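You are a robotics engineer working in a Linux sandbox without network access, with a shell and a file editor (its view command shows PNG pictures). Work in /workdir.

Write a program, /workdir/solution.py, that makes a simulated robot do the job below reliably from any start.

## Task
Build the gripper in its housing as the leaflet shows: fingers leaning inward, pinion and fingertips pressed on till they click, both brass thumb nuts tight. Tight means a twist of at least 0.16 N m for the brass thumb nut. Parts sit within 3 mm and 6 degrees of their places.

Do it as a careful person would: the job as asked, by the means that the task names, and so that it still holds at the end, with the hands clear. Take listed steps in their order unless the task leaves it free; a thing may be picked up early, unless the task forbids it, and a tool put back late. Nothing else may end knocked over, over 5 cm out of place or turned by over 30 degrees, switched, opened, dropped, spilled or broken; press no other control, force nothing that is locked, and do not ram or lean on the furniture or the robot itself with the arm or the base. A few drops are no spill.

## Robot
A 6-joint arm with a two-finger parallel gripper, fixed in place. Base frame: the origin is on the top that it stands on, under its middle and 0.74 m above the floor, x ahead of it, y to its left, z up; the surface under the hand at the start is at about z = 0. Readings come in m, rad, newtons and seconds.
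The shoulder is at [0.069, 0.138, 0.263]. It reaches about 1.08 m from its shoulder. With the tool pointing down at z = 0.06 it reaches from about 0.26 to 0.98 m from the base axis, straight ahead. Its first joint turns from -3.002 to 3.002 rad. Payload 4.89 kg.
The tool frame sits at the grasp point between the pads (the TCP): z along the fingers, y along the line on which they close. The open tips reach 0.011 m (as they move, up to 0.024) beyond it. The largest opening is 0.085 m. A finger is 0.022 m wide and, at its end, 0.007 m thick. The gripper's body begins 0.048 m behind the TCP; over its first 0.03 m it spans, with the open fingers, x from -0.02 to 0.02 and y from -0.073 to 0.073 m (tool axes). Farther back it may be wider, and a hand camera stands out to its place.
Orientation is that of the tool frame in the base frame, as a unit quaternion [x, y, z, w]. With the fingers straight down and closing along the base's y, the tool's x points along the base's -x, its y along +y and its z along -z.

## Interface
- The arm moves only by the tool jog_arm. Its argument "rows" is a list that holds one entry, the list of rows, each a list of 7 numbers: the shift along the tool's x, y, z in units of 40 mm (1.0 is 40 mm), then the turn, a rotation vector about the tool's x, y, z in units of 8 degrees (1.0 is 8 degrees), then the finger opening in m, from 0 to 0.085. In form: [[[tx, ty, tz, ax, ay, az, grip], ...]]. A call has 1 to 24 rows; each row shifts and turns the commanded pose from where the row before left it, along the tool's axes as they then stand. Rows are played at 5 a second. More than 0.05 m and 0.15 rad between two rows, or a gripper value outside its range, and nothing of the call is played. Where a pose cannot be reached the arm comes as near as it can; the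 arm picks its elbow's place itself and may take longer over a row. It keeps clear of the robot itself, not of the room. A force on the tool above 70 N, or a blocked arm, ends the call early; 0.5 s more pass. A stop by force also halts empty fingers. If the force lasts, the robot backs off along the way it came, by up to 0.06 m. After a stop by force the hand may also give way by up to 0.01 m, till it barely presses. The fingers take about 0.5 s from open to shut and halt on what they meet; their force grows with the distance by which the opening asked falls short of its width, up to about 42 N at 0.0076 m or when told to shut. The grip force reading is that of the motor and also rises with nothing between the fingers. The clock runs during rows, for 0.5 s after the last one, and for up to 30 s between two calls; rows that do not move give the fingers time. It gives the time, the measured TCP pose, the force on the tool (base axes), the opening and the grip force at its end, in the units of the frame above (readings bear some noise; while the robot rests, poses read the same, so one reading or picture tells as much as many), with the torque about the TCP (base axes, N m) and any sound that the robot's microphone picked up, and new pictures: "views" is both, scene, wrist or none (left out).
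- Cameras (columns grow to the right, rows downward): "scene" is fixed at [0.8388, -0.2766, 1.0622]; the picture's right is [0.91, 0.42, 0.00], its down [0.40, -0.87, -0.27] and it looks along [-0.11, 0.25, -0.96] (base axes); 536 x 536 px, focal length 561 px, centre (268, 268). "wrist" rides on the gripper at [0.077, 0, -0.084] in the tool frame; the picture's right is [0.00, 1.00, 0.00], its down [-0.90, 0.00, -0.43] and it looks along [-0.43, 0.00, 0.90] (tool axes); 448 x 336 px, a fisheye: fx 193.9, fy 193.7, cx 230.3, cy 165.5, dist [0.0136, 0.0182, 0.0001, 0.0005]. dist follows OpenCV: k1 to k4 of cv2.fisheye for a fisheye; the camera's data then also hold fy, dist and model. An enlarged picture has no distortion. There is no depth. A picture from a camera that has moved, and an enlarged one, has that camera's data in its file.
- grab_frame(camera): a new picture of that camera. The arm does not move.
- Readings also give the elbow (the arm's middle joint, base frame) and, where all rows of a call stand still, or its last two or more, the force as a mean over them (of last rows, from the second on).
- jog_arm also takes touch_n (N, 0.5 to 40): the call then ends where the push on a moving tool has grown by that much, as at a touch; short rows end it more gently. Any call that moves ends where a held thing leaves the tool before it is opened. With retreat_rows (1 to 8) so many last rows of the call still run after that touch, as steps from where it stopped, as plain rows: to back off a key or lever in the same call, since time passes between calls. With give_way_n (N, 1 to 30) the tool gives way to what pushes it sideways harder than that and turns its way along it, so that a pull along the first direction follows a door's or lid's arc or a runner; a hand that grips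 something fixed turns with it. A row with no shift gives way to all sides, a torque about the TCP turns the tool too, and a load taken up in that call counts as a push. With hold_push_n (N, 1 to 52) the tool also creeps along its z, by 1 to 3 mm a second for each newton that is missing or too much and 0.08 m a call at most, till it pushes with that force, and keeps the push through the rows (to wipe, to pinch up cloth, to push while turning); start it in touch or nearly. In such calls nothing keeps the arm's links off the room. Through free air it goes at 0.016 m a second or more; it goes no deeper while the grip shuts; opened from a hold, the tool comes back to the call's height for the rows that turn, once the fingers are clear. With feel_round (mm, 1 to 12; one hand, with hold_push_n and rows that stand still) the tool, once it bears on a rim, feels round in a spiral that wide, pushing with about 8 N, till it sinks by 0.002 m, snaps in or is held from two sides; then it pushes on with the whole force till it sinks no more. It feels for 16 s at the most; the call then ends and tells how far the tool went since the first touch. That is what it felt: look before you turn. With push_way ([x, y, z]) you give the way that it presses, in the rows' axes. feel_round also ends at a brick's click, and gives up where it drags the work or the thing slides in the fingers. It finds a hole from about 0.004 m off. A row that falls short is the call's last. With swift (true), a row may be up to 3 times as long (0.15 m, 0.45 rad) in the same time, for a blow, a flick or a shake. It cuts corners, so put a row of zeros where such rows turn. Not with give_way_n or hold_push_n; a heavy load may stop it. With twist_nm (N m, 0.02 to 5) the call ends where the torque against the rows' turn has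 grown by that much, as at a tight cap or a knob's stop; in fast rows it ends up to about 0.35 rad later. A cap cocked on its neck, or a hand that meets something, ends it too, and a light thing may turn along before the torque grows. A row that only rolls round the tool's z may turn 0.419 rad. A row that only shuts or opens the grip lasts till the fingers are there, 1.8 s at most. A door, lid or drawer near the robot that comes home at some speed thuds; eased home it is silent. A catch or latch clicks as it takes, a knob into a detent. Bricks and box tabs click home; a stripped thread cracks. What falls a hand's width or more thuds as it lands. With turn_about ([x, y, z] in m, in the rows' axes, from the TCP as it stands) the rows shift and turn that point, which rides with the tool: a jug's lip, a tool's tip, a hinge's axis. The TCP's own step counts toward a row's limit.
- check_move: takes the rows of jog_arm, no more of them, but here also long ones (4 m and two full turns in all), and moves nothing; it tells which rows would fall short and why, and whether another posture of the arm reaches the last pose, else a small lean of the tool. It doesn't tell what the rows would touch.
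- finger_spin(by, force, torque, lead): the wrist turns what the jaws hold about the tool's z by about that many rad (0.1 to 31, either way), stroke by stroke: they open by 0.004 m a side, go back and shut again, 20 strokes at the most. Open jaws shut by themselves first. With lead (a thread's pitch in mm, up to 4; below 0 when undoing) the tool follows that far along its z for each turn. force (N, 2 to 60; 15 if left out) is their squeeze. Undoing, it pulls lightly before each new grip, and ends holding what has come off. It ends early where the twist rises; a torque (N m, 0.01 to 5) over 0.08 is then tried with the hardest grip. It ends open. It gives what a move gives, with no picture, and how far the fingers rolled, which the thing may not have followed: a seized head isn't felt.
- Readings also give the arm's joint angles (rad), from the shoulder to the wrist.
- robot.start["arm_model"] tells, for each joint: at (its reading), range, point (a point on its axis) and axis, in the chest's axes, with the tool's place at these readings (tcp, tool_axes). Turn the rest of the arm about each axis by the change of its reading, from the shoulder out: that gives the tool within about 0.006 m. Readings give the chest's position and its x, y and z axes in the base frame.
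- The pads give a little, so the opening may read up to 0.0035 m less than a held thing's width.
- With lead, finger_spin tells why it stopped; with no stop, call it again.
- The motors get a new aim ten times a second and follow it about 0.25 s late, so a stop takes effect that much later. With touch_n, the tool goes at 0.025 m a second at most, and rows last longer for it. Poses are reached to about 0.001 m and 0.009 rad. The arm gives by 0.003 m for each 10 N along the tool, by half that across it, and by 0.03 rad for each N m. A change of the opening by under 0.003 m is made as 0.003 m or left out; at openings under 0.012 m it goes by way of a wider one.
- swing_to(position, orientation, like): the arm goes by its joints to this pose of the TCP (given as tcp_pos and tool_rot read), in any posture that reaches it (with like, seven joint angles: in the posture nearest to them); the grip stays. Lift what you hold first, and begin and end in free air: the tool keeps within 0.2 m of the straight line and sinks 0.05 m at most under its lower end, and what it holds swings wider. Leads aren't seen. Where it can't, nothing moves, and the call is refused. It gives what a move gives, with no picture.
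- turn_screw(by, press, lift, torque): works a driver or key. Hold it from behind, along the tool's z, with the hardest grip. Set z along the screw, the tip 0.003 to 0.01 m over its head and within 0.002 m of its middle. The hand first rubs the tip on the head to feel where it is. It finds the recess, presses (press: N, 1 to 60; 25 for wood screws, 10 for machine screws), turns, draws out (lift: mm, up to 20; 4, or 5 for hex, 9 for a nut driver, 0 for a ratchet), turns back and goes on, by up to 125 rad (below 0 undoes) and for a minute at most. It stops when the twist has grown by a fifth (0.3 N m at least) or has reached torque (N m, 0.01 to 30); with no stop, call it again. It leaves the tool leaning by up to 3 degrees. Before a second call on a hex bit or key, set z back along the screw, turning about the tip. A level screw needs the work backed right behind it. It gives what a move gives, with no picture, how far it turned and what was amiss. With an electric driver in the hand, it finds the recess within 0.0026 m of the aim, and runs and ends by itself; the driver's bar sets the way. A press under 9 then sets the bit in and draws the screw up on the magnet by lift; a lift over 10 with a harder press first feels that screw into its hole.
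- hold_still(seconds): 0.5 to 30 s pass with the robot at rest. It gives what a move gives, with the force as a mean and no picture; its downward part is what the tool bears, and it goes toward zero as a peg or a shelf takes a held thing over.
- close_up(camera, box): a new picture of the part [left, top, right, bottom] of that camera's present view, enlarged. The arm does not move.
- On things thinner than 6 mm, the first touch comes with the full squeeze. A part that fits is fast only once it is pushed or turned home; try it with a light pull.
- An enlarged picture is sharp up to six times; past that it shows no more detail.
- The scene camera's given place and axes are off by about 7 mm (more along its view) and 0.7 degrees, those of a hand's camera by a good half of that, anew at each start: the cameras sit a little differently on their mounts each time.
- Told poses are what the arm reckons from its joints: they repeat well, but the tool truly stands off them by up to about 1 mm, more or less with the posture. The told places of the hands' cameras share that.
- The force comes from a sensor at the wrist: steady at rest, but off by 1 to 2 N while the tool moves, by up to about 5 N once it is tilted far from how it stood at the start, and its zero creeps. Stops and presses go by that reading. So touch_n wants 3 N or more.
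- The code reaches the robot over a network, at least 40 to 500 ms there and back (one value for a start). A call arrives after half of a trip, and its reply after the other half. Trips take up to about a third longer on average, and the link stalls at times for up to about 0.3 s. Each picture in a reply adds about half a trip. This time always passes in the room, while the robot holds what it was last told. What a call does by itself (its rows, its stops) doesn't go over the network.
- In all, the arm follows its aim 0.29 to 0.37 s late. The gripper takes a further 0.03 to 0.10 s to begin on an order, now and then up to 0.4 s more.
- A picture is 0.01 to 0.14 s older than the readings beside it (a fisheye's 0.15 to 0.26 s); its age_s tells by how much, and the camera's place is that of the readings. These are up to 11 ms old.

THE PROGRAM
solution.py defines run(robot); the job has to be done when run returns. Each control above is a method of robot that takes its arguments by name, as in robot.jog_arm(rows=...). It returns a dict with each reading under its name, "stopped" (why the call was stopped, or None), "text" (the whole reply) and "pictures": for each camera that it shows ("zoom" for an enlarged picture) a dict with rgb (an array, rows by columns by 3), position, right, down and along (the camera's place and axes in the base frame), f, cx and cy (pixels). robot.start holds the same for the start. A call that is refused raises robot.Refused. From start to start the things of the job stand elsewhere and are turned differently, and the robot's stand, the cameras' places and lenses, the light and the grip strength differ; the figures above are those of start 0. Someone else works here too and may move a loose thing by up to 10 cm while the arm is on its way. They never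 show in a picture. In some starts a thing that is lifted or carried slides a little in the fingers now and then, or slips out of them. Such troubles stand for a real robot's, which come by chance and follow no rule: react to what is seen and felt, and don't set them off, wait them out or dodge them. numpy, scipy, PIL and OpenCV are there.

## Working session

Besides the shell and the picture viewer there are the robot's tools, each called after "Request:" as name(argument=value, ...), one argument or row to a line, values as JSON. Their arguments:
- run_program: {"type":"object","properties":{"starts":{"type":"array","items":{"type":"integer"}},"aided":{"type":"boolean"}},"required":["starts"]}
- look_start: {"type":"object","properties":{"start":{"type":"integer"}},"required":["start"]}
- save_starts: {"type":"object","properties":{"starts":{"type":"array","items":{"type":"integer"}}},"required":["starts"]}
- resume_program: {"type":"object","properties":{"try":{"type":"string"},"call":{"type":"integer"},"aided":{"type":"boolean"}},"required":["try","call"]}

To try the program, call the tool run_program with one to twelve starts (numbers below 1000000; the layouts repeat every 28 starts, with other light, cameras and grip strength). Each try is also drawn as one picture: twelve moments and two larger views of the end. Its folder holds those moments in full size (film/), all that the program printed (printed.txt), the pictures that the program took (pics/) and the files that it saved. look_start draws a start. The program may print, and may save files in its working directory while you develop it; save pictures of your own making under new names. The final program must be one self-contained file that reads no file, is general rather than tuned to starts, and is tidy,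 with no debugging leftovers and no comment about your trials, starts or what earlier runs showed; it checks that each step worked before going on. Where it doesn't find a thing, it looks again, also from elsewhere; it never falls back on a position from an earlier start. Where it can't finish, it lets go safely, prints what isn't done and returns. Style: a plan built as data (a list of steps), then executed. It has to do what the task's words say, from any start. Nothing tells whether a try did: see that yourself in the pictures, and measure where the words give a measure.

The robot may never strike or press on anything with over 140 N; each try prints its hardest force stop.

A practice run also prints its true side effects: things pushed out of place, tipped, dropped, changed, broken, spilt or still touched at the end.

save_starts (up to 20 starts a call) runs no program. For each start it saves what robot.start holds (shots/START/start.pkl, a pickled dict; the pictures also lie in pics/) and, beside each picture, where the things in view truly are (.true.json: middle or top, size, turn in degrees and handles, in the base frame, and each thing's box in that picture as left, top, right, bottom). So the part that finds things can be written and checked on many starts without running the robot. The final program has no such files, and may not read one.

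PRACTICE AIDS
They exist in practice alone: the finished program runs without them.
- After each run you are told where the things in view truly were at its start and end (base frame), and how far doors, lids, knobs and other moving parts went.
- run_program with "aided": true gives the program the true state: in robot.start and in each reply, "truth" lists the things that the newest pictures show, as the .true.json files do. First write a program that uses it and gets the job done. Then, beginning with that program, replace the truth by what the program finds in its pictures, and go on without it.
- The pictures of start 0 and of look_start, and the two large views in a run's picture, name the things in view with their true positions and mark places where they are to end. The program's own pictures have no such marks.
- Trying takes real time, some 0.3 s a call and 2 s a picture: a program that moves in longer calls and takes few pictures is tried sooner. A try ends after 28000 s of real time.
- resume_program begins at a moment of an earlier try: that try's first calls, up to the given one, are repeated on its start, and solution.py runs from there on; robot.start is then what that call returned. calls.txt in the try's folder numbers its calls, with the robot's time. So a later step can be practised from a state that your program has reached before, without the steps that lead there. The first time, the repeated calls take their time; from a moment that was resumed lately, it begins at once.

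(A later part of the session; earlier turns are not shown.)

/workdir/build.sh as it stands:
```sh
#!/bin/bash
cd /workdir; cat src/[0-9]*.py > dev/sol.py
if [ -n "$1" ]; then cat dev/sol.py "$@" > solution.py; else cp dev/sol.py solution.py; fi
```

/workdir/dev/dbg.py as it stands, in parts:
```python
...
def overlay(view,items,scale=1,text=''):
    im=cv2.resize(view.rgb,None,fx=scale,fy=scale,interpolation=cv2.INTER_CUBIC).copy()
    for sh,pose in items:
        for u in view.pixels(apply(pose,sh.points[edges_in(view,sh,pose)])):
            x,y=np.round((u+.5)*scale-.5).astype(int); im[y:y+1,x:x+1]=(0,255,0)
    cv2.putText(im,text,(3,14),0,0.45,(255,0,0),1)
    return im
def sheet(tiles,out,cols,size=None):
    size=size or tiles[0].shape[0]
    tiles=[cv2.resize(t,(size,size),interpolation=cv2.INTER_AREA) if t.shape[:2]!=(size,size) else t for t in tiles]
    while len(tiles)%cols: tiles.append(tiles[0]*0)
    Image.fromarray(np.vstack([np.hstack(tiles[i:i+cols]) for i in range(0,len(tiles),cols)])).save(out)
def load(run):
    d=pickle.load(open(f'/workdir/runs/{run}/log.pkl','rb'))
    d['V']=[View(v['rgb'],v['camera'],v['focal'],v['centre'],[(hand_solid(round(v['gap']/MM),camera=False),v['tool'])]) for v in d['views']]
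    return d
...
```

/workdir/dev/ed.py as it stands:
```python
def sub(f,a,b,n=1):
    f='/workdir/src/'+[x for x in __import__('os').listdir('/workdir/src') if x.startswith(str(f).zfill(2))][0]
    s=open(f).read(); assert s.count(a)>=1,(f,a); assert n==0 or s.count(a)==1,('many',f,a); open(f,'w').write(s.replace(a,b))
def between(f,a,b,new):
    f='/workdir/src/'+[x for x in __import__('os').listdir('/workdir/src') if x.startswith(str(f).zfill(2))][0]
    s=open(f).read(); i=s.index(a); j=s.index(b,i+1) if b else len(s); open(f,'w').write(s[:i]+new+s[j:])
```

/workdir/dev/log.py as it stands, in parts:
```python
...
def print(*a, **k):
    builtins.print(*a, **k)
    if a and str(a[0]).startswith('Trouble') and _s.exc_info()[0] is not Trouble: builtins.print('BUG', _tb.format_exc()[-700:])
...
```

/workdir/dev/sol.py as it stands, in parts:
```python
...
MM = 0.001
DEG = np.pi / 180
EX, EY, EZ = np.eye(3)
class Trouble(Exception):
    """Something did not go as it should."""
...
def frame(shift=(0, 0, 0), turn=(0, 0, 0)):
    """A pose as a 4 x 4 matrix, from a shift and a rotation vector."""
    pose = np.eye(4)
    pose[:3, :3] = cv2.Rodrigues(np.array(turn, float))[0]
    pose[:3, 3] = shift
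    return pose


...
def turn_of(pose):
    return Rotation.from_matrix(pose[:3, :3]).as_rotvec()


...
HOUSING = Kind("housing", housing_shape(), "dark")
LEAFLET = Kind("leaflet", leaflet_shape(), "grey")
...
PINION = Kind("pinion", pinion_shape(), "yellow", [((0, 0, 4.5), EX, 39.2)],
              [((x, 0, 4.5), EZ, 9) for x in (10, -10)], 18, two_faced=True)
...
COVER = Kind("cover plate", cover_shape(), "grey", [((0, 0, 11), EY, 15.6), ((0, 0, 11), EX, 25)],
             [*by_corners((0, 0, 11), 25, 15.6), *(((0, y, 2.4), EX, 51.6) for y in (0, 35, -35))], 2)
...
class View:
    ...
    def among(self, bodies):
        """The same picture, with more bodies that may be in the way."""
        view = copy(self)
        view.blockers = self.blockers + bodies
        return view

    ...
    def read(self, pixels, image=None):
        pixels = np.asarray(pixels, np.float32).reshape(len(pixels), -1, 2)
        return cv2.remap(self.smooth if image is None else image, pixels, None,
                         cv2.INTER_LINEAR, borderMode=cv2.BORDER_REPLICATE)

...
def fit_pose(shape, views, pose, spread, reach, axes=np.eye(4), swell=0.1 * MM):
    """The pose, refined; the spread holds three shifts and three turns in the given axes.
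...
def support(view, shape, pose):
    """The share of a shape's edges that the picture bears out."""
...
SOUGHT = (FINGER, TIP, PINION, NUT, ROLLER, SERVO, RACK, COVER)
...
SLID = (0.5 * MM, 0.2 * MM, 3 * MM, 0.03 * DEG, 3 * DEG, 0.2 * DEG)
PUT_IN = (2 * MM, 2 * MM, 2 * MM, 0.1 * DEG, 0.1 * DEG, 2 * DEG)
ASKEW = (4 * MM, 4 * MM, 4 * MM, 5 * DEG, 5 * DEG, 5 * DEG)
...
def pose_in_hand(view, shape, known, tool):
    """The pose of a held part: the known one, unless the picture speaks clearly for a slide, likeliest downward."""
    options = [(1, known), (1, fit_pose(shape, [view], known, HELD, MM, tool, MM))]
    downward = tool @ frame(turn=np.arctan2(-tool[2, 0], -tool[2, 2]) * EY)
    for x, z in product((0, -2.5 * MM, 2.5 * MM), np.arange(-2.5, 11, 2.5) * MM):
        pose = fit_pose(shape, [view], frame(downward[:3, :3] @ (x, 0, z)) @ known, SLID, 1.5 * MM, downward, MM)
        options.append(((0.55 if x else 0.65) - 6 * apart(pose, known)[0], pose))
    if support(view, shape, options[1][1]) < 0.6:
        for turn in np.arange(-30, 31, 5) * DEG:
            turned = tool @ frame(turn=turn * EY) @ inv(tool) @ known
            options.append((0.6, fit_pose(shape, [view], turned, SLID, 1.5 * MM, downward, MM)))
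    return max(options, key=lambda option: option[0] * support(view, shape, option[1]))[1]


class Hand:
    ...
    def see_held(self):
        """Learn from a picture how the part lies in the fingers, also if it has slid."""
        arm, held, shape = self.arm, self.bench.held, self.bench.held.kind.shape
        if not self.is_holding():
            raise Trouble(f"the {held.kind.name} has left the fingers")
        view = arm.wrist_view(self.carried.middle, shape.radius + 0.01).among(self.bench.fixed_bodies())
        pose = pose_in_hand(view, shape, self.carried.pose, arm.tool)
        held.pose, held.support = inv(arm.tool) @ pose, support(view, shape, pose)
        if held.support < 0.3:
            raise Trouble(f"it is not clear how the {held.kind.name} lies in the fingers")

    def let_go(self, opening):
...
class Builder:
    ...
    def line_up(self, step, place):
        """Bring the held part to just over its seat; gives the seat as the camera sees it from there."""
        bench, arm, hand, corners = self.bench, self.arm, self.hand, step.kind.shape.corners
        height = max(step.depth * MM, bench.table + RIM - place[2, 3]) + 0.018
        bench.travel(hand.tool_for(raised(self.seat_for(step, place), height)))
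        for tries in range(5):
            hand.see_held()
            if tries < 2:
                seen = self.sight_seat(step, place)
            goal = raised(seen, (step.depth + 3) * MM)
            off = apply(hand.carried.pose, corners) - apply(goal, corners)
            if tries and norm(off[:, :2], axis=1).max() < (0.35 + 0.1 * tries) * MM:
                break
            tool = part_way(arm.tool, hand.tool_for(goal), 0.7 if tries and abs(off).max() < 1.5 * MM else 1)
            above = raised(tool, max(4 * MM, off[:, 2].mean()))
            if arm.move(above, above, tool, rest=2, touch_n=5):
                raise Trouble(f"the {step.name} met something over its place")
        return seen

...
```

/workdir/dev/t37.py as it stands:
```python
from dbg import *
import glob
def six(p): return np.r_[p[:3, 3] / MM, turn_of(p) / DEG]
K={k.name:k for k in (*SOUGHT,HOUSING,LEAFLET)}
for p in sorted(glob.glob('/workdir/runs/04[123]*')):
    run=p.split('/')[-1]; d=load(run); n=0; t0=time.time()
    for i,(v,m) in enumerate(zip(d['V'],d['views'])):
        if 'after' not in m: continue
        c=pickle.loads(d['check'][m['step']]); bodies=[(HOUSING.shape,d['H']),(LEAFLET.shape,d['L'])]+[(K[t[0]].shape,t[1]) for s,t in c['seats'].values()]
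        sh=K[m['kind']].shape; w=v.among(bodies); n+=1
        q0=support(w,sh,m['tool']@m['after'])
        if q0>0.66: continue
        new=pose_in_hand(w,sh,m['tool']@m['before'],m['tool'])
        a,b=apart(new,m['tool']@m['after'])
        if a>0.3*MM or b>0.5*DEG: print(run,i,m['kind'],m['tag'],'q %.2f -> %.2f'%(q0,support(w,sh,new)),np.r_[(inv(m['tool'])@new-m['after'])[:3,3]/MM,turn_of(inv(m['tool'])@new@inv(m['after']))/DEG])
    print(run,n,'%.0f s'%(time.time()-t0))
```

```bash
cd /workdir/dev && cat > t38.py <<'EOF'
from dbg import *
K={k.name:k for k in (*SOUGHT,HOUSING,LEAFLET)}
tiles=[]
for run,idx in (('043_start72',(79,92)),('043_start76',(74,91)),('043_start75',(86,120))):
    d=load(run)
    for i in idx:
        v,m=d['V'][i],d['views'][i]
        if 'after' not in m: print(run,i,m['tag']); continue
        c=pickle.loads(d['check'][m['step']]); bodies=[(HOUSING.shape,d['H']),(LEAFLET.shape,d['L'])]+[(K[t[0]].shape,t[1]) for s,t in c['seats'].values()]
        sh=K[m['kind']].shape; w=v.among(bodies)
        new=pose_in_hand(w,sh,m['tool']@m['before'],m['tool'])
        print(run,i,m['tag'],'before %.2f after %.2f new %.2f'%(support(w,sh,m['tool']@m['before']),support(w,sh,m['tool']@m['after']),support(w,sh,new)), turn_of(inv(m['tool'])@new@inv(m['before']))/DEG)
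        tiles.append(overlay(w,[(sh,new)],1,f'{run} {i}'))
sheet(tiles,'/tmp/m.png',3)
EOF
timeout 200 python t38.py
```

```text
043_start72 79 see_held< before 0.32 after 0.35 new 0.35 [-0.   -0.    0.02]
043_start72 92 see_held< before 0.21 after 0.36 new 0.36 [ 0.   -4.25 -0.02]
043_start76 74 see_held< before 0.26 after 0.52 new 0.52 [-0.   -0.   -0.05]
043_start76 91 see_held< before 0.25 after 0.36 new 0.36 [ 0.   0.  -0.1]
043_start75 86 see_held< before 0.46 after 0.46 new 0.80 [ 0.01  1.83 -0.28]
043_start75 120 see_held< before 0.36 after 0.38 new 0.75 [ 0.01  3.87 -0.18]
```

View /tmp/m.png

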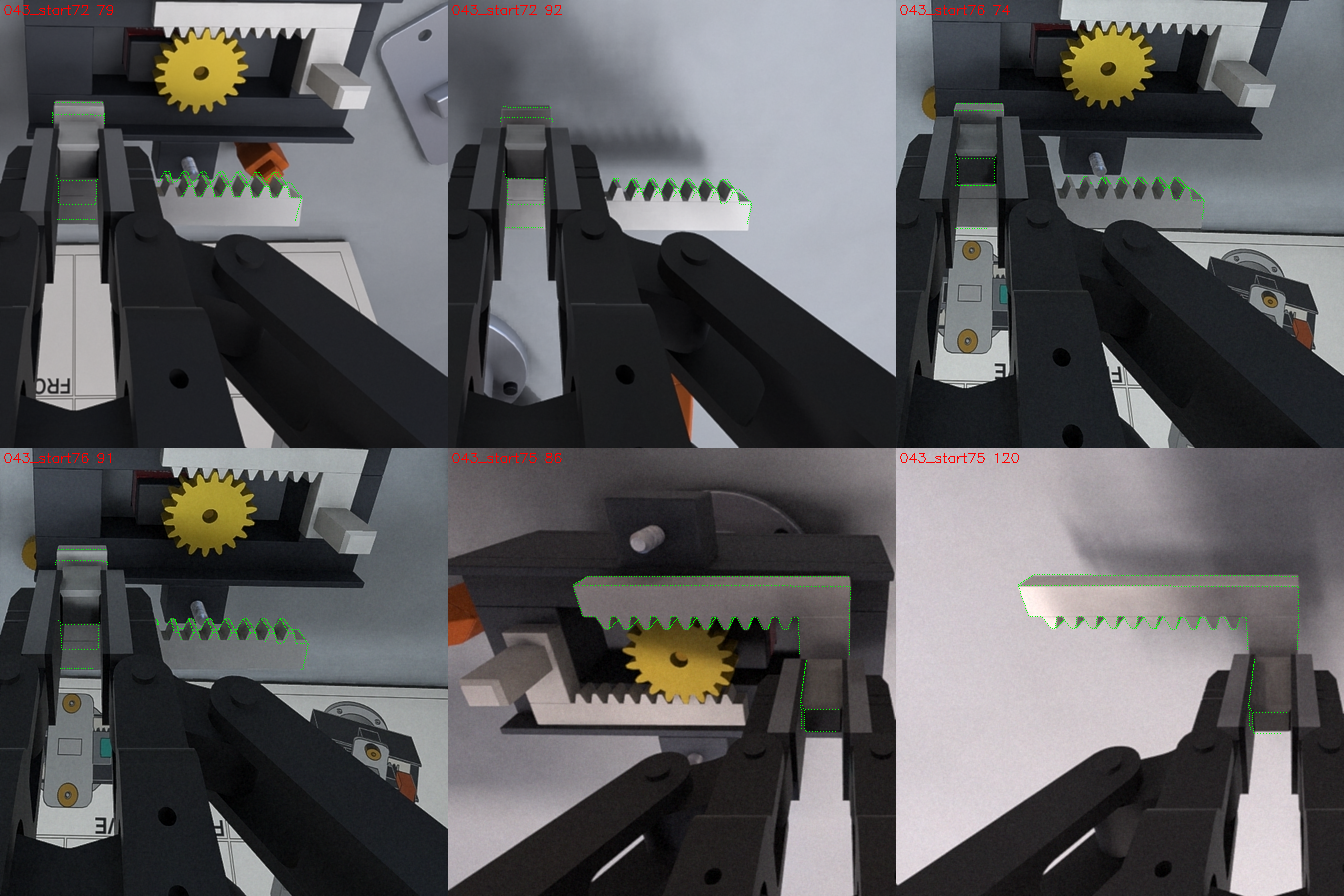

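```bash
cd /workdir/dev && cat > t39.py <<'EOF'
from dbg import *
K={k.name:k for k in (*SOUGHT,HOUSING,LEAFLET)}
tiles=[]
for run,idx in (('043_start72',(79,92)),('043_start76',(74,91))):
    d=load(run)
    for i in idx:
        v,m=d['V'][i],d['views'][i]; tool=m['tool']
        c=pickle.loads(d['check'][m['step']]); bodies=[(HOUSING.shape,d['H']),(LEAFLET.shape,d['L'])]+[(K[t[0]].shape,t[1]) for s,t in c['seats'].values()]
        sh=K[m['kind']].shape; w=v.among(bodies); res=[]
        for turn,x,z in product(np.arange(-30,31,5),(-4,0,4),(-4,0,4)):
            p=tool@frame((x*MM,0,z*MM),turn*DEG*EY)@m['before']
            p=fit_pose(sh,[w],p,(3*MM,0.2*MM,3*MM,0.03*DEG,5*DEG,0.2*DEG),2.5*MM,tool)
            rel=inv(tool)@p@inv(m['before'])
            res.append((support(w,sh,p),turn,x,z,np.r_[rel[:3,3]/MM,turn_of(rel)/DEG],p))
        res.sort(key=lambda r:-r[0]); print(run,i,'hold',m['before'][:3,3]/MM, turn_of(m['before'])/DEG)
        for r in res[:6]: print('   %.2f'%r[0],*r[1:5])
        tiles.append(overlay(w,[(sh,res[0][5])],1,f'{run} {i}'))
sheet(tiles,'/tmp/m.png',2)
EOF
timeout 400 python t39.py
```

```text
043_start72 79 hold [ 0.2   0.   37.36] [126.86 126.86   0.93]
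   0.76 -5 4 0 [  6.63   0.16   4.53   0.   -13.28   0.07]
   0.76 -10 4 4 [  6.57   0.17   4.63   0.   -13.34   0.05]
   0.49 5 -4 0 [ 0.78  0.11 -0.66  0.   -2.29 -0.04]
   0.48 -5 0 4 [ 3.04  0.14  1.24 -0.   -6.41 -0.01]
   0.46 -5 0 0 [ 0.9   0.1  -0.68 -0.   -2.43 -0.03]
   0.45 0 0 0 [ 3.1   0.1   1.06 -0.   -6.28  0.01]
043_start72 92 hold [ 0.29  0.36 36.61] [126.8  126.92   0.93]
   0.64 -5 4 0 [  6.78  -0.01   4.69  -0.   -16.52  -0.07]
   0.63 -15 4 4 [  6.72   0.     4.8   -0.01 -16.57  -0.08]
   0.63 -10 4 4 [  6.72   0.     4.79  -0.01 -16.55  -0.08]
   0.45 -5 0 4 [ 2.87  0.03  0.55 -0.   -8.3  -0.03]
   0.43 0 0 -4 [-2.18 -0.04 -3.81  0.    2.3  -0.  ]
   0.43 -5 0 0 [ 1.34 -0.02 -1.19 -0.   -4.97 -0.03]
043_start76 74 hold [-5.53  0.   36.47] [119.4  119.4   15.49]
   0.67 0 4 -4 [ 1.33  0.   -0.77  0.   -0.87 -0.03]
   0.66 0 0 0 [ 1.18  0.05 -0.57 -0.   -0.85 -0.04]
   0.66 -5 0 4 [ 1.1   0.08 -0.46 -0.   -0.87 -0.04]
   0.60 5 0 -4 [ 0.15 -0.01 -2.09 -0.    2.14  0.04]
   0.51 5 -4 0 [-1.66  0.06 -3.14 -0.    5.5   0.03]
   0.48 0 4 0 [ 2.54  0.02  0.71  0.   -3.95 -0.05]
043_start76 91 hold [-2.03  0.   37.19] [125.43 125.43   3.99]
   0.66 -5 4 4 [  5.73   0.09   4.49  -0.   -10.77  -0.1 ]
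   0.66 -10 4 4 [  5.74   0.08   4.49  -0.01 -10.79  -0.1 ]
   0.66 -5 4 0 [  5.8    0.07   4.39  -0.   -10.75  -0.09]
   0.66 0 4 0 [  5.8    0.07   4.37   0.   -10.73  -0.09]
   0.50 0 4 -4 [ 2.62 -0.04  0.64  0.   -3.    0.04]
   0.43 -5 0 4 [ 2.1   0.04  0.25 -0.   -2.94 -0.05]
```

View /tmp/m.png

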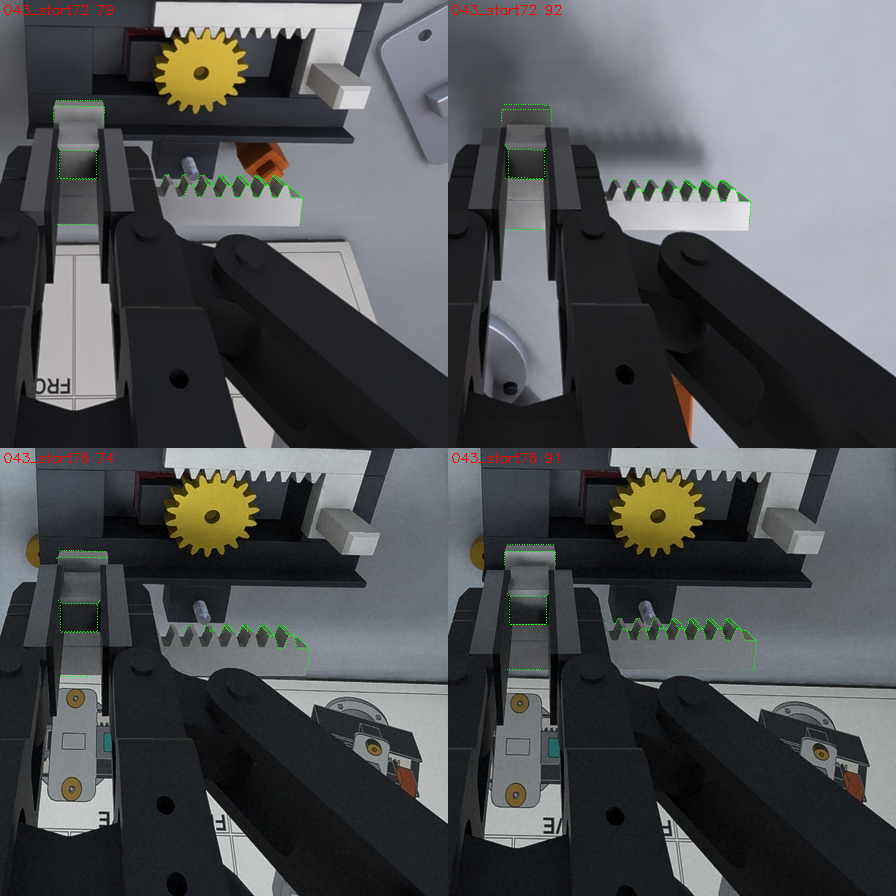

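```bash
cd /workdir/dev && cat > /tmp/e1.py <<'EOF'
from ed import *
between(80,'''        for turn in np.arange(-30, 31, 5) * DEG:''','''    return max(options''','''        for x, z, turn in product((0, -4 * MM, 4 * MM), (0, 4 * MM), np.arange(-15, 16, 10) * DEG):
            turned = tool @ frame((x, 0, z), turn * EY) @ inv(tool) @ known
            options.append((0.62, fit_pose(shape, [view], turned, TURNED, 2.5 * MM, tool)))
''')
sub(80,'''PUT_IN = (''','''TURNED = (3 * MM, 0.2 * MM, 3 * MM, 0.03 * DEG, 5 * DEG, 0.2 * DEG)
PUT_IN = (''')
EOF
python -c "exec(open('/tmp/e1.py').read())" && cd .. && ./build.sh dev/log.py && cd dev && sed -i 's/04\[123\]/0[34][0-9]/' t37.py && ls ../runs | tail -40 | tr '\n' ' '; sed -i "s#0\[34\]\[0-9\]\*#04[0-3]*#" t37.py; timeout 570 python t37.py
```

```text
033_start30 034_start30 035_start30 036_start30 037_start57 037_start59 037_start60 037_start61 038_start62 038_start63 038_start65 038_start66 039_start63 040_start0 040_start23 040_start62 040_start63 041_start63 042_start68 042_start69 042_start70 042_start71 043_start72 043_start74 043_start75 043_start76 043_start77 044_start75 045_start57 045_start60 045_start61 045_start62 045_start66 045_start68 045_start70 045_start71 045_start72 045_start74 045_start76 046_start72 Traceback (most recent call last):
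  File "/workdir/dev/t37.py", line 6, in <module>
    run=p.split('/')[-1]; d=load(run); n=0; t0=time.time()
                            ~~~~^^^^^
  File "/workdir/dev/dbg.py", line 18, in load
    d=pickle.load(open(f'/workdir/runs/{run}/log.pkl','rb'))
                  ~~~~^^^^^^^^^^^^^^^^^^^^^^^^^^^^^^^^^^^^^
FileNotFoundError: [Errno 2] No such file or directory: '/workdir/runs/040_start0/log.pkl'
```

```bash
cd /workdir/dev && sed -i "s#04\[0-3\]\*#04[1-3]*#" t37.py; timeout 570 python t37.py
```

```text
041_start63 67 15 s
042_start68 43 1 s
042_start69 57 9 s
042_start70 54 6 s
042_start71 60 4 s
043_start72 79 rack see_held< q 0.35 -> 0.76 [ -1.94   0.1    3.69   0.01 -13.28   0.05]
043_start72 80 rack see_held< q 0.40 -> 0.80 [ -2.04   0.05   3.78   0.   -13.23   0.01]
043_start72 82 rack see_held< q 0.42 -> 0.81 [ -2.34   0.06   3.9    0.   -13.29  -0.1 ]
043_start72 84 rack see_held< q 0.30 -> 0.66 [ -2.09  -0.02   3.41  -0.01 -14.53  -0.09]
043_start72 86 rack see_held< q 0.36 -> 0.75 [ -2.35  -0.02   3.8   -0.02 -14.84  -0.17]
043_start72 88 rack see_held< q 0.38 -> 0.69 [ -2.26  -0.12   3.89  -0.01 -14.72  -0.06]
043_start72 89 rack see_held< q 0.39 -> 0.74 [ -2.5   -0.08   4.07  -0.   -14.86  -0.15]
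043_start72 90 rack see_held< q 0.39 -> 0.75 [ -2.52  -0.08   4.09  -0.01 -14.87  -0.15]
043_start72 92 rack see_held< q 0.36 -> 0.64 [ -2.31   0.03   4.65  -0.   -12.27  -0.05]
043_start72 94 rack see_held< q 0.38 -> 0.65 [ -2.16  -0.     4.47  -0.   -12.22  -0.06]
043_start72 28 29 s
043_start74 55 8 s
043_start75 42 pinion see_held< q 0.33 -> 0.84 [-0.42  0.13 -8.25 -0.05  0.01 -0.38]
043_start75 87 rack see_held< q 0.48 -> 0.78 [ 0.9   0.26  0.06  0.01  2.66 -0.04]
043_start75 89 rack see_held< q 0.61 -> 0.75 [ 0.56  0.17 -0.14  0.    1.56  0.11]
043_start75 120 rack see_held< q 0.38 -> 0.77 [ 1.7   0.36 -0.28  0.01  4.84 -0.17]
043_start75 160 thumb nut see_held< q 0.56 -> 0.57 [ 0.88  0.04 -1.29  0.    1.18 -0.01]
043_start75 84 78 s
043_start76 91 rack see_held< q 0.36 -> 0.66 [ -1.09  -0.05   3.8   -0.01 -10.77   0.  ]
043_start76 93 rack see_held< q 0.46 -> 0.76 [ -1.3    0.01   4.12  -0.01 -10.75  -0.01]
043_start76 71 14 s
043_start77 52 3 s
```

```bash
cd /workdir/dev && grep -n "pic 4[0-9]\b\|pic 1[56][0-9]\b" ../runs/043_start75/full.txt | cut -c1-170; sed -i "s/^for run,idx in .*/for run,idx in (('043_start75',(40,42,44,158,160,162)),):/" t38.py && timeout 100 python t38.py
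```

```text
20:   inspect pinion q 0.69 -> 0.83 [ 431. -366.    4.] up 1.00 pic 44
21:   SLID [-0.05  1.03  0.14 -0.01  0.    0.13] q 0.82 gap 39.3 pic 46
22:   took w39 tilt 0 [-0.28  1.03  0.41 -0.01  0.    0.13] q 0.82 gap 39.3 pic 46
101:   lined [-0.02  1.12 15.73  0.34 -0.24  0.11] seen [0.41 0.93 0.11] pic 152
104:   measured [-0.36 -0.16  0.07 -0.07 -0.05  0.29] q 0.86 pic 156
107:   inspect thumb nut q 0.16 -> 0.87 [ 782. -627.    6.] up 1.00 pic 158
108:   SLID [ 1.56  0.4   6.25  0.   -0.48  0.  ] q 0.56 gap 21.9 pic 160
109:   took w22 tilt 15 [ 1.34  0.4   6.8   0.   -0.48  0.  ] q 0.56 gap 21.9 pic 160
111:   inspect thumb nut q 0.79 -> 0.86 [ 561. -532.    6.] up 1.00 pic 164
112:   took w22 tilt 0 [-0.26  0.72  0.35  0.   -0.    0.  ] q 0.61 gap 20.7 pic 166
043_start75 40 see_held<
043_start75 42 see_held< before 0.24 after 0.33 new 0.84 [-0.05  0.01 -0.41]
043_start75 44 inspect<
043_start75 158 inspect<
043_start75 160 see_held< before 0.16 after 0.56 new 0.57 [ 0.    0.71 -0.01]
043_start75 162 see_held< before 0.54 after 0.57 new 0.57 [ 0.  0. -0.]
```

View /tmp/m.png

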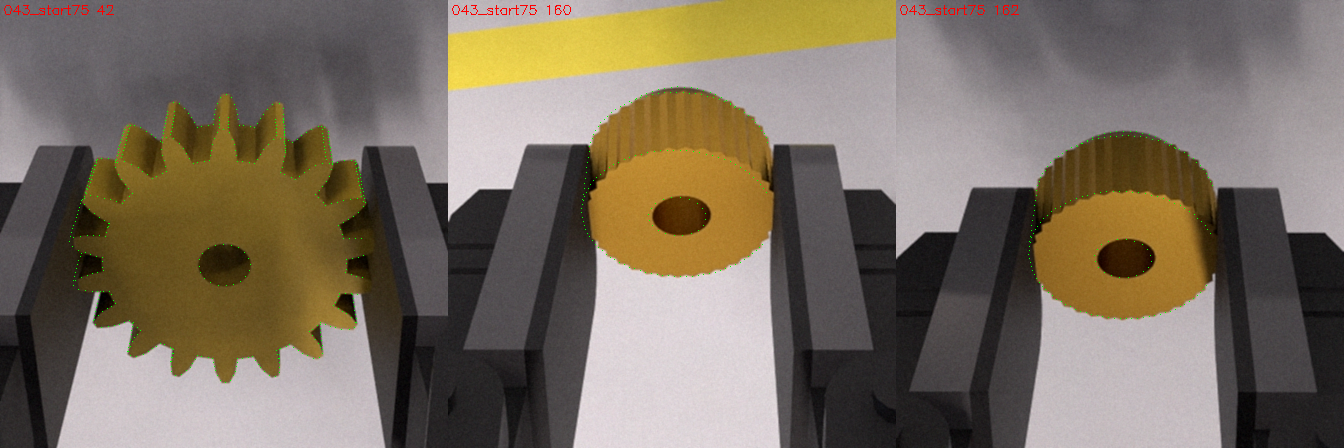

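```bash
cd /workdir/dev && sed -n 10,21p ../runs/043_start75/full.txt | cut -c1-200; python - <<'EOF'
from dbg import *
d=load('043_start75'); tiles=[]
for i in range(36,44):
    m=d['views'][i]
    if 'after' in m: print(i,m['tag'],m['before'][:3,3]/MM,m['after'][:3,3]/MM, m['gap']); tiles.append(overlay(d['V'][i],[(PINION.shape,m['tool']@m['after'])],1,str(i)))
    else: print(i,m['tag'])
sheet(tiles,'/tmp/m.png',3)
EOF
```

```text
   entered [ 0.87  1.29  0.53  0.88  0.9  -1.26]
   measured [-0.17  1.03  0.3   0.85  0.9   0.4 ] q 0.91 pic 33
The servo is in.
== pinion call 73 t 174.7 cpu 41
   inspect pinion q 0.11 -> 0.84 [ 509. -172.    4.] up 1.00 pic 35
   SLID [-0.31  1.14 -0.02  0.   -0.   -0.3 ] q 0.81 gap 39.3 pic 37
   took w39 tilt 0 [ 0.29  1.14 -0.05  0.   -0.   -0.3 ] q 0.81 gap 39.3 pic 37
Trouble: it is not clear how the pinion lies in the fingers.
Trouble: it is not clear how the pinion lies in the fingers.
   #99 jog_arm {'touch_n': 3} | stopped in row 7: the force on the tool changed by as much as was asked | {} z 23.0 F [0.0, 0.2, 1.1] gap 38.8
   inspect pinion q 0.69 -> 0.83 [ 431. -366.    4.] up 1.00 pic 44
   SLID [-0.05  1.03  0.14 -0.01  0.    0.13] q 0.82 gap 39.3 pic 46
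36 take<
37 see_held< [ 0.59  0.   24.52] [ 0.29  1.14 24.5 ] 0.0393
38 see_held<
39 set_down<put_aside
40 see_held<
41 set_down<put_aside
42 see_held< [-0.05  1.13 24.26] [ 0.53  1.04 24.63] 0.0388
43 inspect<
```

View /tmp/m.png

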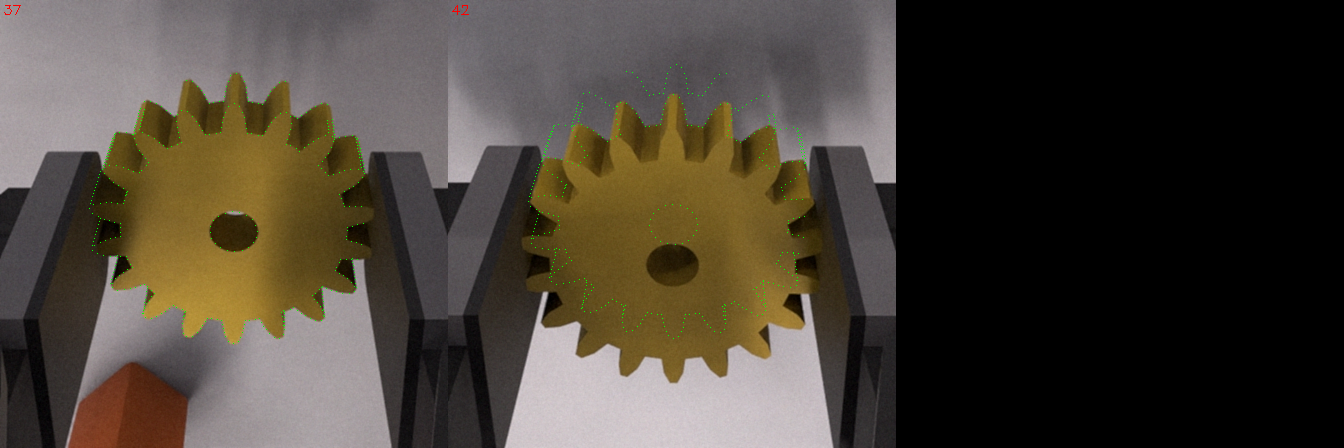

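```bash
cd /workdir && grep -h "SLID\|not clear how" runs/0[2-4]*/full.txt | python -c "
import sys,re
import numpy as np
for l in sys.stdin:
    m=re.search(r'\[(.*?)\]',l)
    if not m: print(l.strip()); continue
    v=np.array(m[1].split(),float)
    if np.hypot(v[0],v[2])>2: print(v, l.split(']')[1].strip())
" | sort | uniq -c | sort -k2 | head -70
```

```text
      1 Trouble: it is not clear how the cover plate lies in the fingers.
      2 Trouble: it is not clear how the pinion lies in the fingers.
      1 [ -3.18   0.11   3.39  -0.   -10.04   0.24] q 0.77 gap 12.2 pic 51
      1 [ 0.02  0.24  3.1  -0.    0.43 -0.18] q 0.77 gap 16.0 pic 89
      1 [ 0.02 -0.1  -2.38 -0.    0.75  0.02] q 0.44 gap 20.8 pic 497
      1 [ 0.05 -0.    7.46 -0.    0.41  0.02] q 0.42 gap 15.7 pic 171
      1 [ 0.48  0.01  3.22 -0.    6.79  0.04] q 0.93 gap 18.4 pic 177
      1 [ 1.46 -0.21 -2.97 -0.02  2.98  0.02] q 0.63 gap 20.8 pic 12
      1 [ 1.56  0.4   6.25  0.   -0.48  0.  ] q 0.56 gap 21.9 pic 160
      1 [ 2.41 -0.15 -4.06 -0.    0.44 -0.03] q 0.73 gap 20.8 pic 454
      1 [ 2.44 -0.12 -3.58 -0.   -0.03 -0.  ] q 0.74 gap 21.3 pic 256
      1 [ 2.51  0.04 -1.23 -0.    0.26  0.09] q 0.73 gap 39.9 pic 25
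      1 [-0.   -0.03 -2.48 -0.   -0.63  0.02] q 0.56 gap 21.3 pic 287
      1 [-0.11 -0.01 -5.03 -0.    0.01  0.11] q 0.82 gap 39.3 pic 47
      1 [-0.83  0.02  2.66  0.   -1.39  0.01] q 0.49 gap 20.0 pic 31
      1 [-1.3  -0.18  1.96  0.    2.07 -0.01] q 0.77 gap 19.2 pic 151
      1 [-1.45  0.26  3.82 -0.    1.73  0.01] q 0.82 gap 18.7 pic 183
      1 [-1.46 -0.46  1.54 -0.   -0.91 -0.05] q 0.62 gap 22.3 pic 133
      1 [-1.94  0.01  1.47  0.02  0.88 -0.01] q 0.51 gap 10.0 pic 99
      1 [-2.03  0.04  1.49  0.   -0.5   0.  ] q 0.89 gap 18.5 pic 155
      1 [-2.32  0.02  1.64 -0.01 -1.05  0.01] q 0.93 gap 18.5 pic 222
      1 [-2.5  -0.17 -1.06  0.    0.31 -0.03] q 0.51 gap 20.8 pic 371
      1 [-2.54 -0.12 -0.89 -0.    2.04 -0.  ] q 0.58 gap 20.8 pic 281
      1 [-2.58 -0.23  1.23 -0.   -0.12  0.  ] q 0.66 gap 20.9 pic 139
      1 [-3.32  0.02  2.16 -0.03 -0.92  0.02] q 0.95 gap 18.4 pic 173
      1 [-5.32 -0.14  4.28  0.   -0.88 -0.  ] q 0.82 gap 20.0 pic 24
```

```bash
cd /workdir/dev && cat > /tmp/e1.py <<'EOF'
from ed import *
sub(80,'''product((0, -4 * MM, 4 * MM), (0, 4 * MM), np.arange(-15, 16, 10) * DEG):''','''product(*[np.arange(-8, 9, 4) * MM] * 2, (-9 * DEG, 0, 9 * DEG)):''')
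EOF
python -c "exec(open('/tmp/e1.py').read())" && cd .. && ./build.sh dev/log.py && cd dev && grep -l "not clear how the cover" ../runs/*/full.txt; timeout 570 python t37.py
```

```text
../runs/043_start75/full.txt
041_start63 67 26 s
042_start68 43 1 s
042_start69 57 13 s
042_start70 54 6 s
042_start71 60 6 s
043_start72 79 rack see_held< q 0.35 -> 0.77 [ -1.9    0.08   3.64   0.01 -13.29   0.05]
043_start72 80 rack see_held< q 0.40 -> 0.80 [ -2.11   0.06   3.86   0.   -13.27  -0.  ]
043_start72 82 rack see_held< q 0.42 -> 0.81 [ -2.33   0.06   3.9    0.01 -13.29  -0.09]
043_start72 84 rack see_held< q 0.30 -> 0.66 [ -2.04  -0.02   3.39  -0.01 -14.46  -0.07]
043_start72 86 rack see_held< q 0.36 -> 0.70 [ -2.21  -0.03   3.75  -0.01 -14.76  -0.12]
043_start72 88 rack see_held< q 0.38 -> 0.72 [ -2.38  -0.1    4.    -0.01 -14.81  -0.1 ]
043_start72 89 rack see_held< q 0.39 -> 0.74 [ -2.65  -0.05   4.2   -0.01 -14.98  -0.19]
043_start72 90 rack see_held< q 0.39 -> 0.75 [ -2.66  -0.05   4.21  -0.01 -14.99  -0.19]
043_start72 92 rack see_held< q 0.36 -> 0.65 [ -2.26   0.01   4.58  -0.   -12.28  -0.05]
043_start72 94 rack see_held< q 0.38 -> 0.66 [ -2.11  -0.02   4.41  -0.   -12.23  -0.06]
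043_start72 28 62 s
043_start74 55 14 s
043_start75 42 pinion see_held< q 0.33 -> 0.85 [-0.32  0.12 -8.38  0.    0.06 -0.37]
043_start75 86 rack see_held< q 0.46 -> 0.76 [ 0.84  0.26 -0.22 -0.01  1.95 -0.04]
043_start75 87 rack see_held< q 0.48 -> 0.79 [ 0.86  0.29 -0.2  -0.01  2.19 -0.04]
043_start75 89 rack see_held< q 0.61 -> 0.73 [ 0.5   0.15 -0.12  0.    1.32  0.1 ]
043_start75 120 rack see_held< q 0.38 -> 0.77 [ 1.75  0.38 -0.34  0.02  4.86 -0.17]
043_start75 160 thumb nut see_held< q 0.56 -> 0.57 [ 0.16  0.02 -0.27 -0.   -0.07 -0.01]
043_start75 204 finger see_held< q 0.36 -> 0.58 [ 0.64  0.26 -0.96 -0.    6.09  0.06]
043_start75 84 165 s
043_start76 91 rack see_held< q 0.36 -> 0.67 [ -1.1   -0.05   3.81  -0.02 -10.79  -0.  ]
043_start76 93 rack see_held< q 0.46 -> 0.77 [ -1.38   0.03   4.22  -0.02 -10.78  -0.02]
043_start76 71 24 s
043_start77 52 5 s
```

```bash
cd /workdir/dev && cat > t40.py <<'EOF'
from dbg import *
K={k.name:k for k in (*SOUGHT,HOUSING,LEAFLET)}
tiles=[]
for run in sys.argv[1:]:
    d=load(run); last=None
    for i,(v,m) in enumerate(zip(d['V'],d['views'])):
        if 'after' in m: last=m; continue
        if not m['tag'].startswith('see_held'): continue
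        c=pickle.loads(d['check'][m['step']]); bodies=[(HOUSING.shape,d['H']),(LEAFLET.shape,d['L'])]+[(K[t[0]].shape,t[1]) for s,t in c['seats'].values()]
        sh=K[last['kind']].shape; w=v.among(bodies); t0=time.time()
        new=pose_in_hand(w,sh,m['tool']@last['after'],m['tool'])
        print(run,i,last['kind'],m['step'],'new %.2f'%support(w,sh,new),(inv(m['tool'])@new-last['after'])[:3,3]/MM, turn_of(inv(m['tool'])@new@inv(last['after']))/DEG,'%.1f s'%(time.time()-t0))
        tiles.append(overlay(w,[(sh,new)],1,f'{run} {i}'))
sheet(tiles,'/tmp/m.png',3)
EOF
timeout 200 python t40.py 043_start75; grep -B6 -A8 "not clear how the cover" ../runs/043_start75/full.txt | cut -c1-170
```

```text
043_start75 38 pinion pinion new 0.82 [ 0.31  0.08 -5.91] [ 0.    0.12 -0.36] 4.7 s
043_start75 40 pinion pinion new 0.83 [ 0.21  0.04 -5.81] [ 0.03  0.1  -0.38] 3.9 s
043_start75 139 rack cover plate new 0.38 [-7.02 -0.02 -3.11] [ -0.   -19.53   0.  ] 3.7 s
   #324 jog_arm {'hold_push_n': 2} | None | {'mean force': [-0.36, 0.19, 2.24]} z 106.7 F [-0.3, 0.2, 3.1] gap 12.1
   entered [-0.27  1.93 -0.6  -0.9  -0.07  0.24]
   measured [-0.69  1.29 -0.22 -0.89 -0.09  0.69] q 0.60 pic 135
The second rack is in.
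== cover plate call 332 t 746.2 cpu 157
   inspect cover plate q 0.74 -> 0.80 [ 767. -465.    8.] up 1.00 pic 137
Trouble: it is not clear how the cover plate lies in the fingers.
   #350 jog_arm {'touch_n': 3} | stopped in row 6: the force on the tool changed by as much as was asked | {} z 32.1 F [-0.2, -0.6, 0.8] gap 16.0
   inspect cover plate q 0.93 -> 0.78 [ 520. -576.    8.] up 1.00 pic 143
   took w16 tilt 0 [-0.69  0.16 -0.25 -0.   -0.   -0.08] q 0.33 gap 16.0 pic 145
   lined [-0.02  1.12 15.73  0.34 -0.24  0.11] seen [0.41 0.93 0.11] pic 152
   #375 jog_arm {'touch_n': 4} | stopped in row 10: the force on the tool changed by as much as was asked | {} z 111.9 F [0.1, -0.1, 1.3] gap 16.0
   entered [-0.07  0.09 -0.38 -0.11 -0.05  0.11]
   measured [-0.36 -0.16  0.07 -0.07 -0.05  0.29] q 0.86 pic 156
The cover plate is in.
```

View /tmp/m.png

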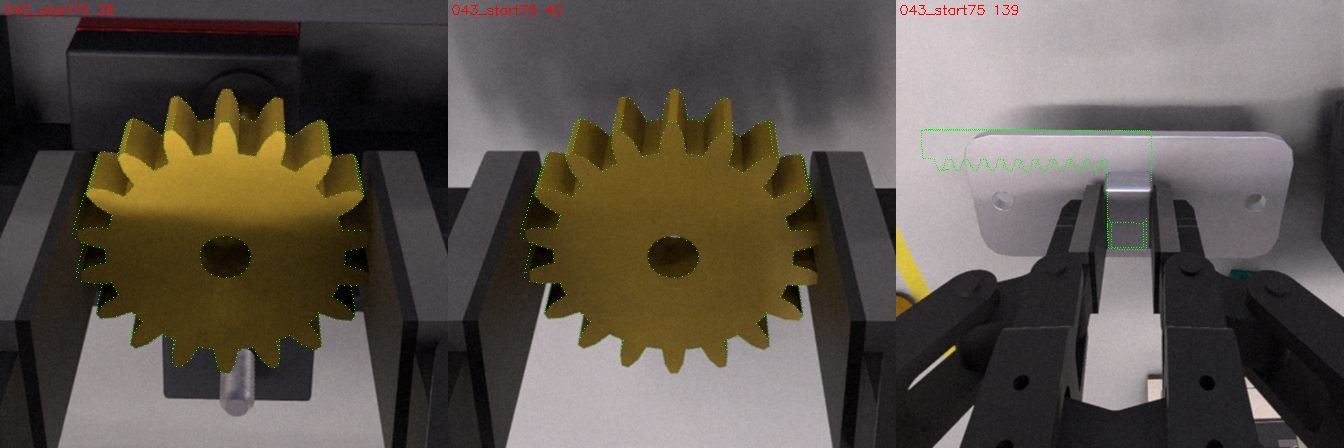

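```bash
cd /workdir/dev && python - <<'EOF'
from dbg import *
d=load('043_start75'); tiles=[]
for i in range(138,153):
    m=d['views'][i]
    if 'after' in m:
        w=d['V'][i]; new=pose_in_hand(w,COVER.shape,m['tool']@m['before'],m['tool'])
        print(i,m['tag'],m['before'][:3,3]/MM,m['after'][:3,3]/MM,(inv(m['tool'])@new)[:3,3]/MM, support(w,COVER.shape,m['tool']@m['after']),support(w,COVER.shape,new)); tiles.append(overlay(d['V'][i],[(COVER.shape,new)],1.4,str(i)))
    else: print(i,m['tag'])
sheet(tiles[:4],'/tmp/m.png',2)
EOF
```

```text
138 take<
139 see_held<
140 set_down<put_aside
141 see_held< [ 0.19  0.14 32.35] [ 0.08  0.51 32.36] [ 0.08  0.51 32.36] 0.4149908592321755 0.4149908592321755
142 inspect<
143 inspect<
144 take<
145 see_held< [-0.83 -0.   32.25] [-0.69  0.16 32.43] [-0.69  0.16 32.43] 0.32625482625482627 0.32625482625482627
146 see_held< [-0.69  0.16 32.43] [-0.81  0.34 32.45] [-0.81  0.34 32.45] 0.36813186813186816 0.36813186813186816
147 housing_view<line_up
148 see_held< [-0.81  0.34 32.45] [-0.83  0.51 32.52] [-0.83  0.51 32.52] 0.4562043795620438 0.4562043795620438
149 housing_view<line_up
150 see_held< [-0.83  0.51 32.52] [-0.91  0.86 32.5 ] [-0.91  0.86 32.5 ] 0.6758241758241759 0.6758241758241759
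151 see_held< [-0.91  0.86 32.5 ] [-0.83  0.97 32.54] [-0.83  0.97 32.54] 0.7728937728937729 0.7728937728937729
152 see_held< [-0.83  0.97 32.54] [-0.83  0.97 32.54] [-0.83  0.97 32.54] 0.7692307692307693 0.7692307692307693
```

View /tmp/m.png

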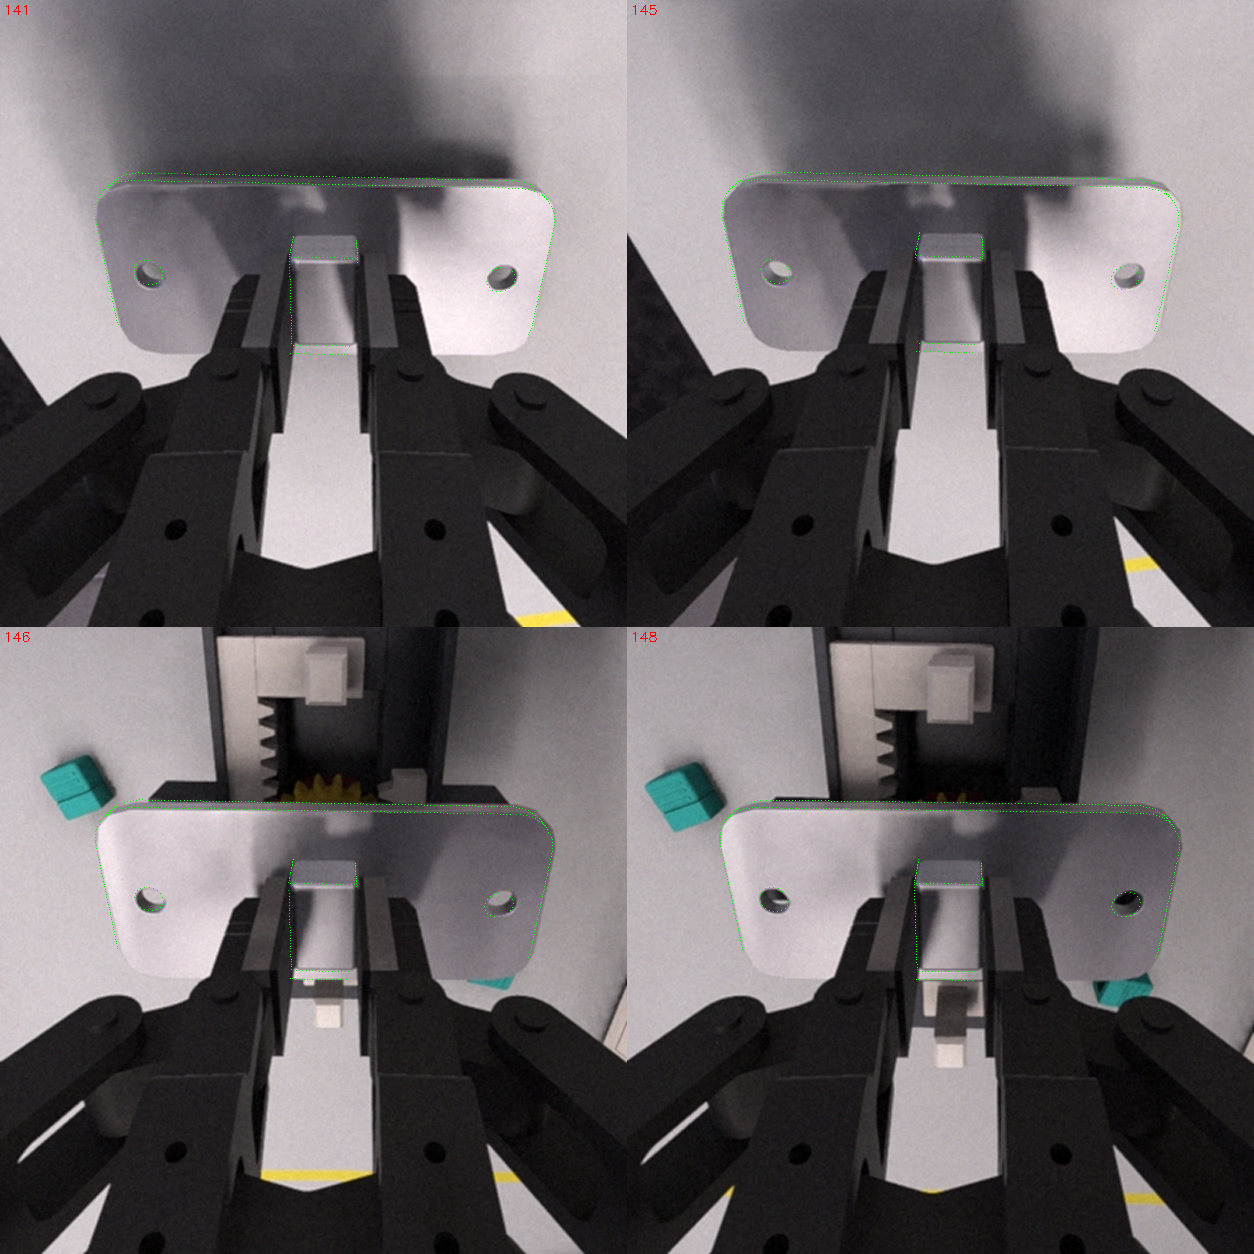

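```bash
cd /workdir/dev && cat > /tmp/e1.py <<'EOF'
from ed import *
sub(80,'''        if held.support < 0.3:
            raise Trouble(f"it is not clear how the {held.kind.name} lies in the fingers")
''','')
sub(80,'''            hand.see_held()
            if tries < 2:
''','''            hand.see_held()
            if bench.held.support < 0.3:
                raise Trouble(f"it is not clear how the {step.name} lies in the fingers")
            if tries < 2:
''')
sub(80,'''"""The pose of a held part: the known one, unless the picture speaks clearly for a slide, likeliest downward."""''','''"""The pose of a held part: the known one, unless the picture speaks clearly for a slide or a turn."""''')
EOF
python -c "exec(open('/tmp/e1.py').read())" && cd .. && ./build.sh dev/log.py && python dev/lint.py
```

```text
stored only set()
unknown attr set()
long [] lines 2163
```

Request:
run_program(
  starts=[78],
)

```text
start 78: the program ran to its end; ended at 11 s after 3 calls; force stops 0; side effects: none; picture: runs/047_start78/film.png
truly, at the start (base frame, m): servo middle [0.229, -0.595, 0.022], turned 66.0 degrees; toothed rack middle [0.506, -0.872, 0.016], turned 9.0 degrees; gripper finger middle [0.479, -0.736, 0.032], turned -131.0 degrees; toothed rack middle [0.456, -0.654, 0.016], turned 157.0 degrees; gripper finger middle [0.41, -0.582, 0.032], turned 51.0 degrees; cover plate middle [0.631, -0.642, 0.009], turned -96.0 degrees; pinion middle [0.306, -0.427, 0.005], turned 175.0 degrees; fingertip middle [0.565, -0.467, 0.008], turned -141.0 degrees; fingertip middle [0.331, -0.607, 0.008], turned -69.0 degrees; brass thumb nut middle [0.533, -0.751, 0.007], turned -43.0 degrees; brass thumb nut middle [0.755, -0.734, 0.007], turned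 -147.0 degrees
truly, at the end (base frame, m): servo middle [0.229, -0.595, 0.022], turned 66.0 degrees; toothed rack middle [0.506, -0.872, 0.016], turned 9.0 degrees; gripper finger middle [0.479, -0.736, 0.032], turned -131.0 degrees; toothed rack middle [0.456, -0.654, 0.016], turned 157.0 degrees; gripper finger middle [0.41, -0.582, 0.032], turned 51.0 degrees; cover plate middle [0.631, -0.642, 0.009], turned -96.0 degrees; pinion middle [0.306, -0.427, 0.005], turned 175.0 degrees; fingertip middle [0.565, -0.467, 0.008], turned -141.0 degrees; fingertip middle [0.331, -0.607, 0.008], turned -69.0 degrees; brass thumb nut middle [0.533, -0.751, 0.007], turned -43.0 degrees; brass thumb nut middle [0.755, -0.734, 0.007], turned -147.0 degrees
Trouble: there is no clear way for the arm.
Trouble: there is no clear way for the arm.
Not done: servo, pinion, first rack, second rack, cover plate, first thumb nut, second thumb nut, first finger, second finger, first fingertip, second fingertip
 done 0
BUG NoneType: None
```

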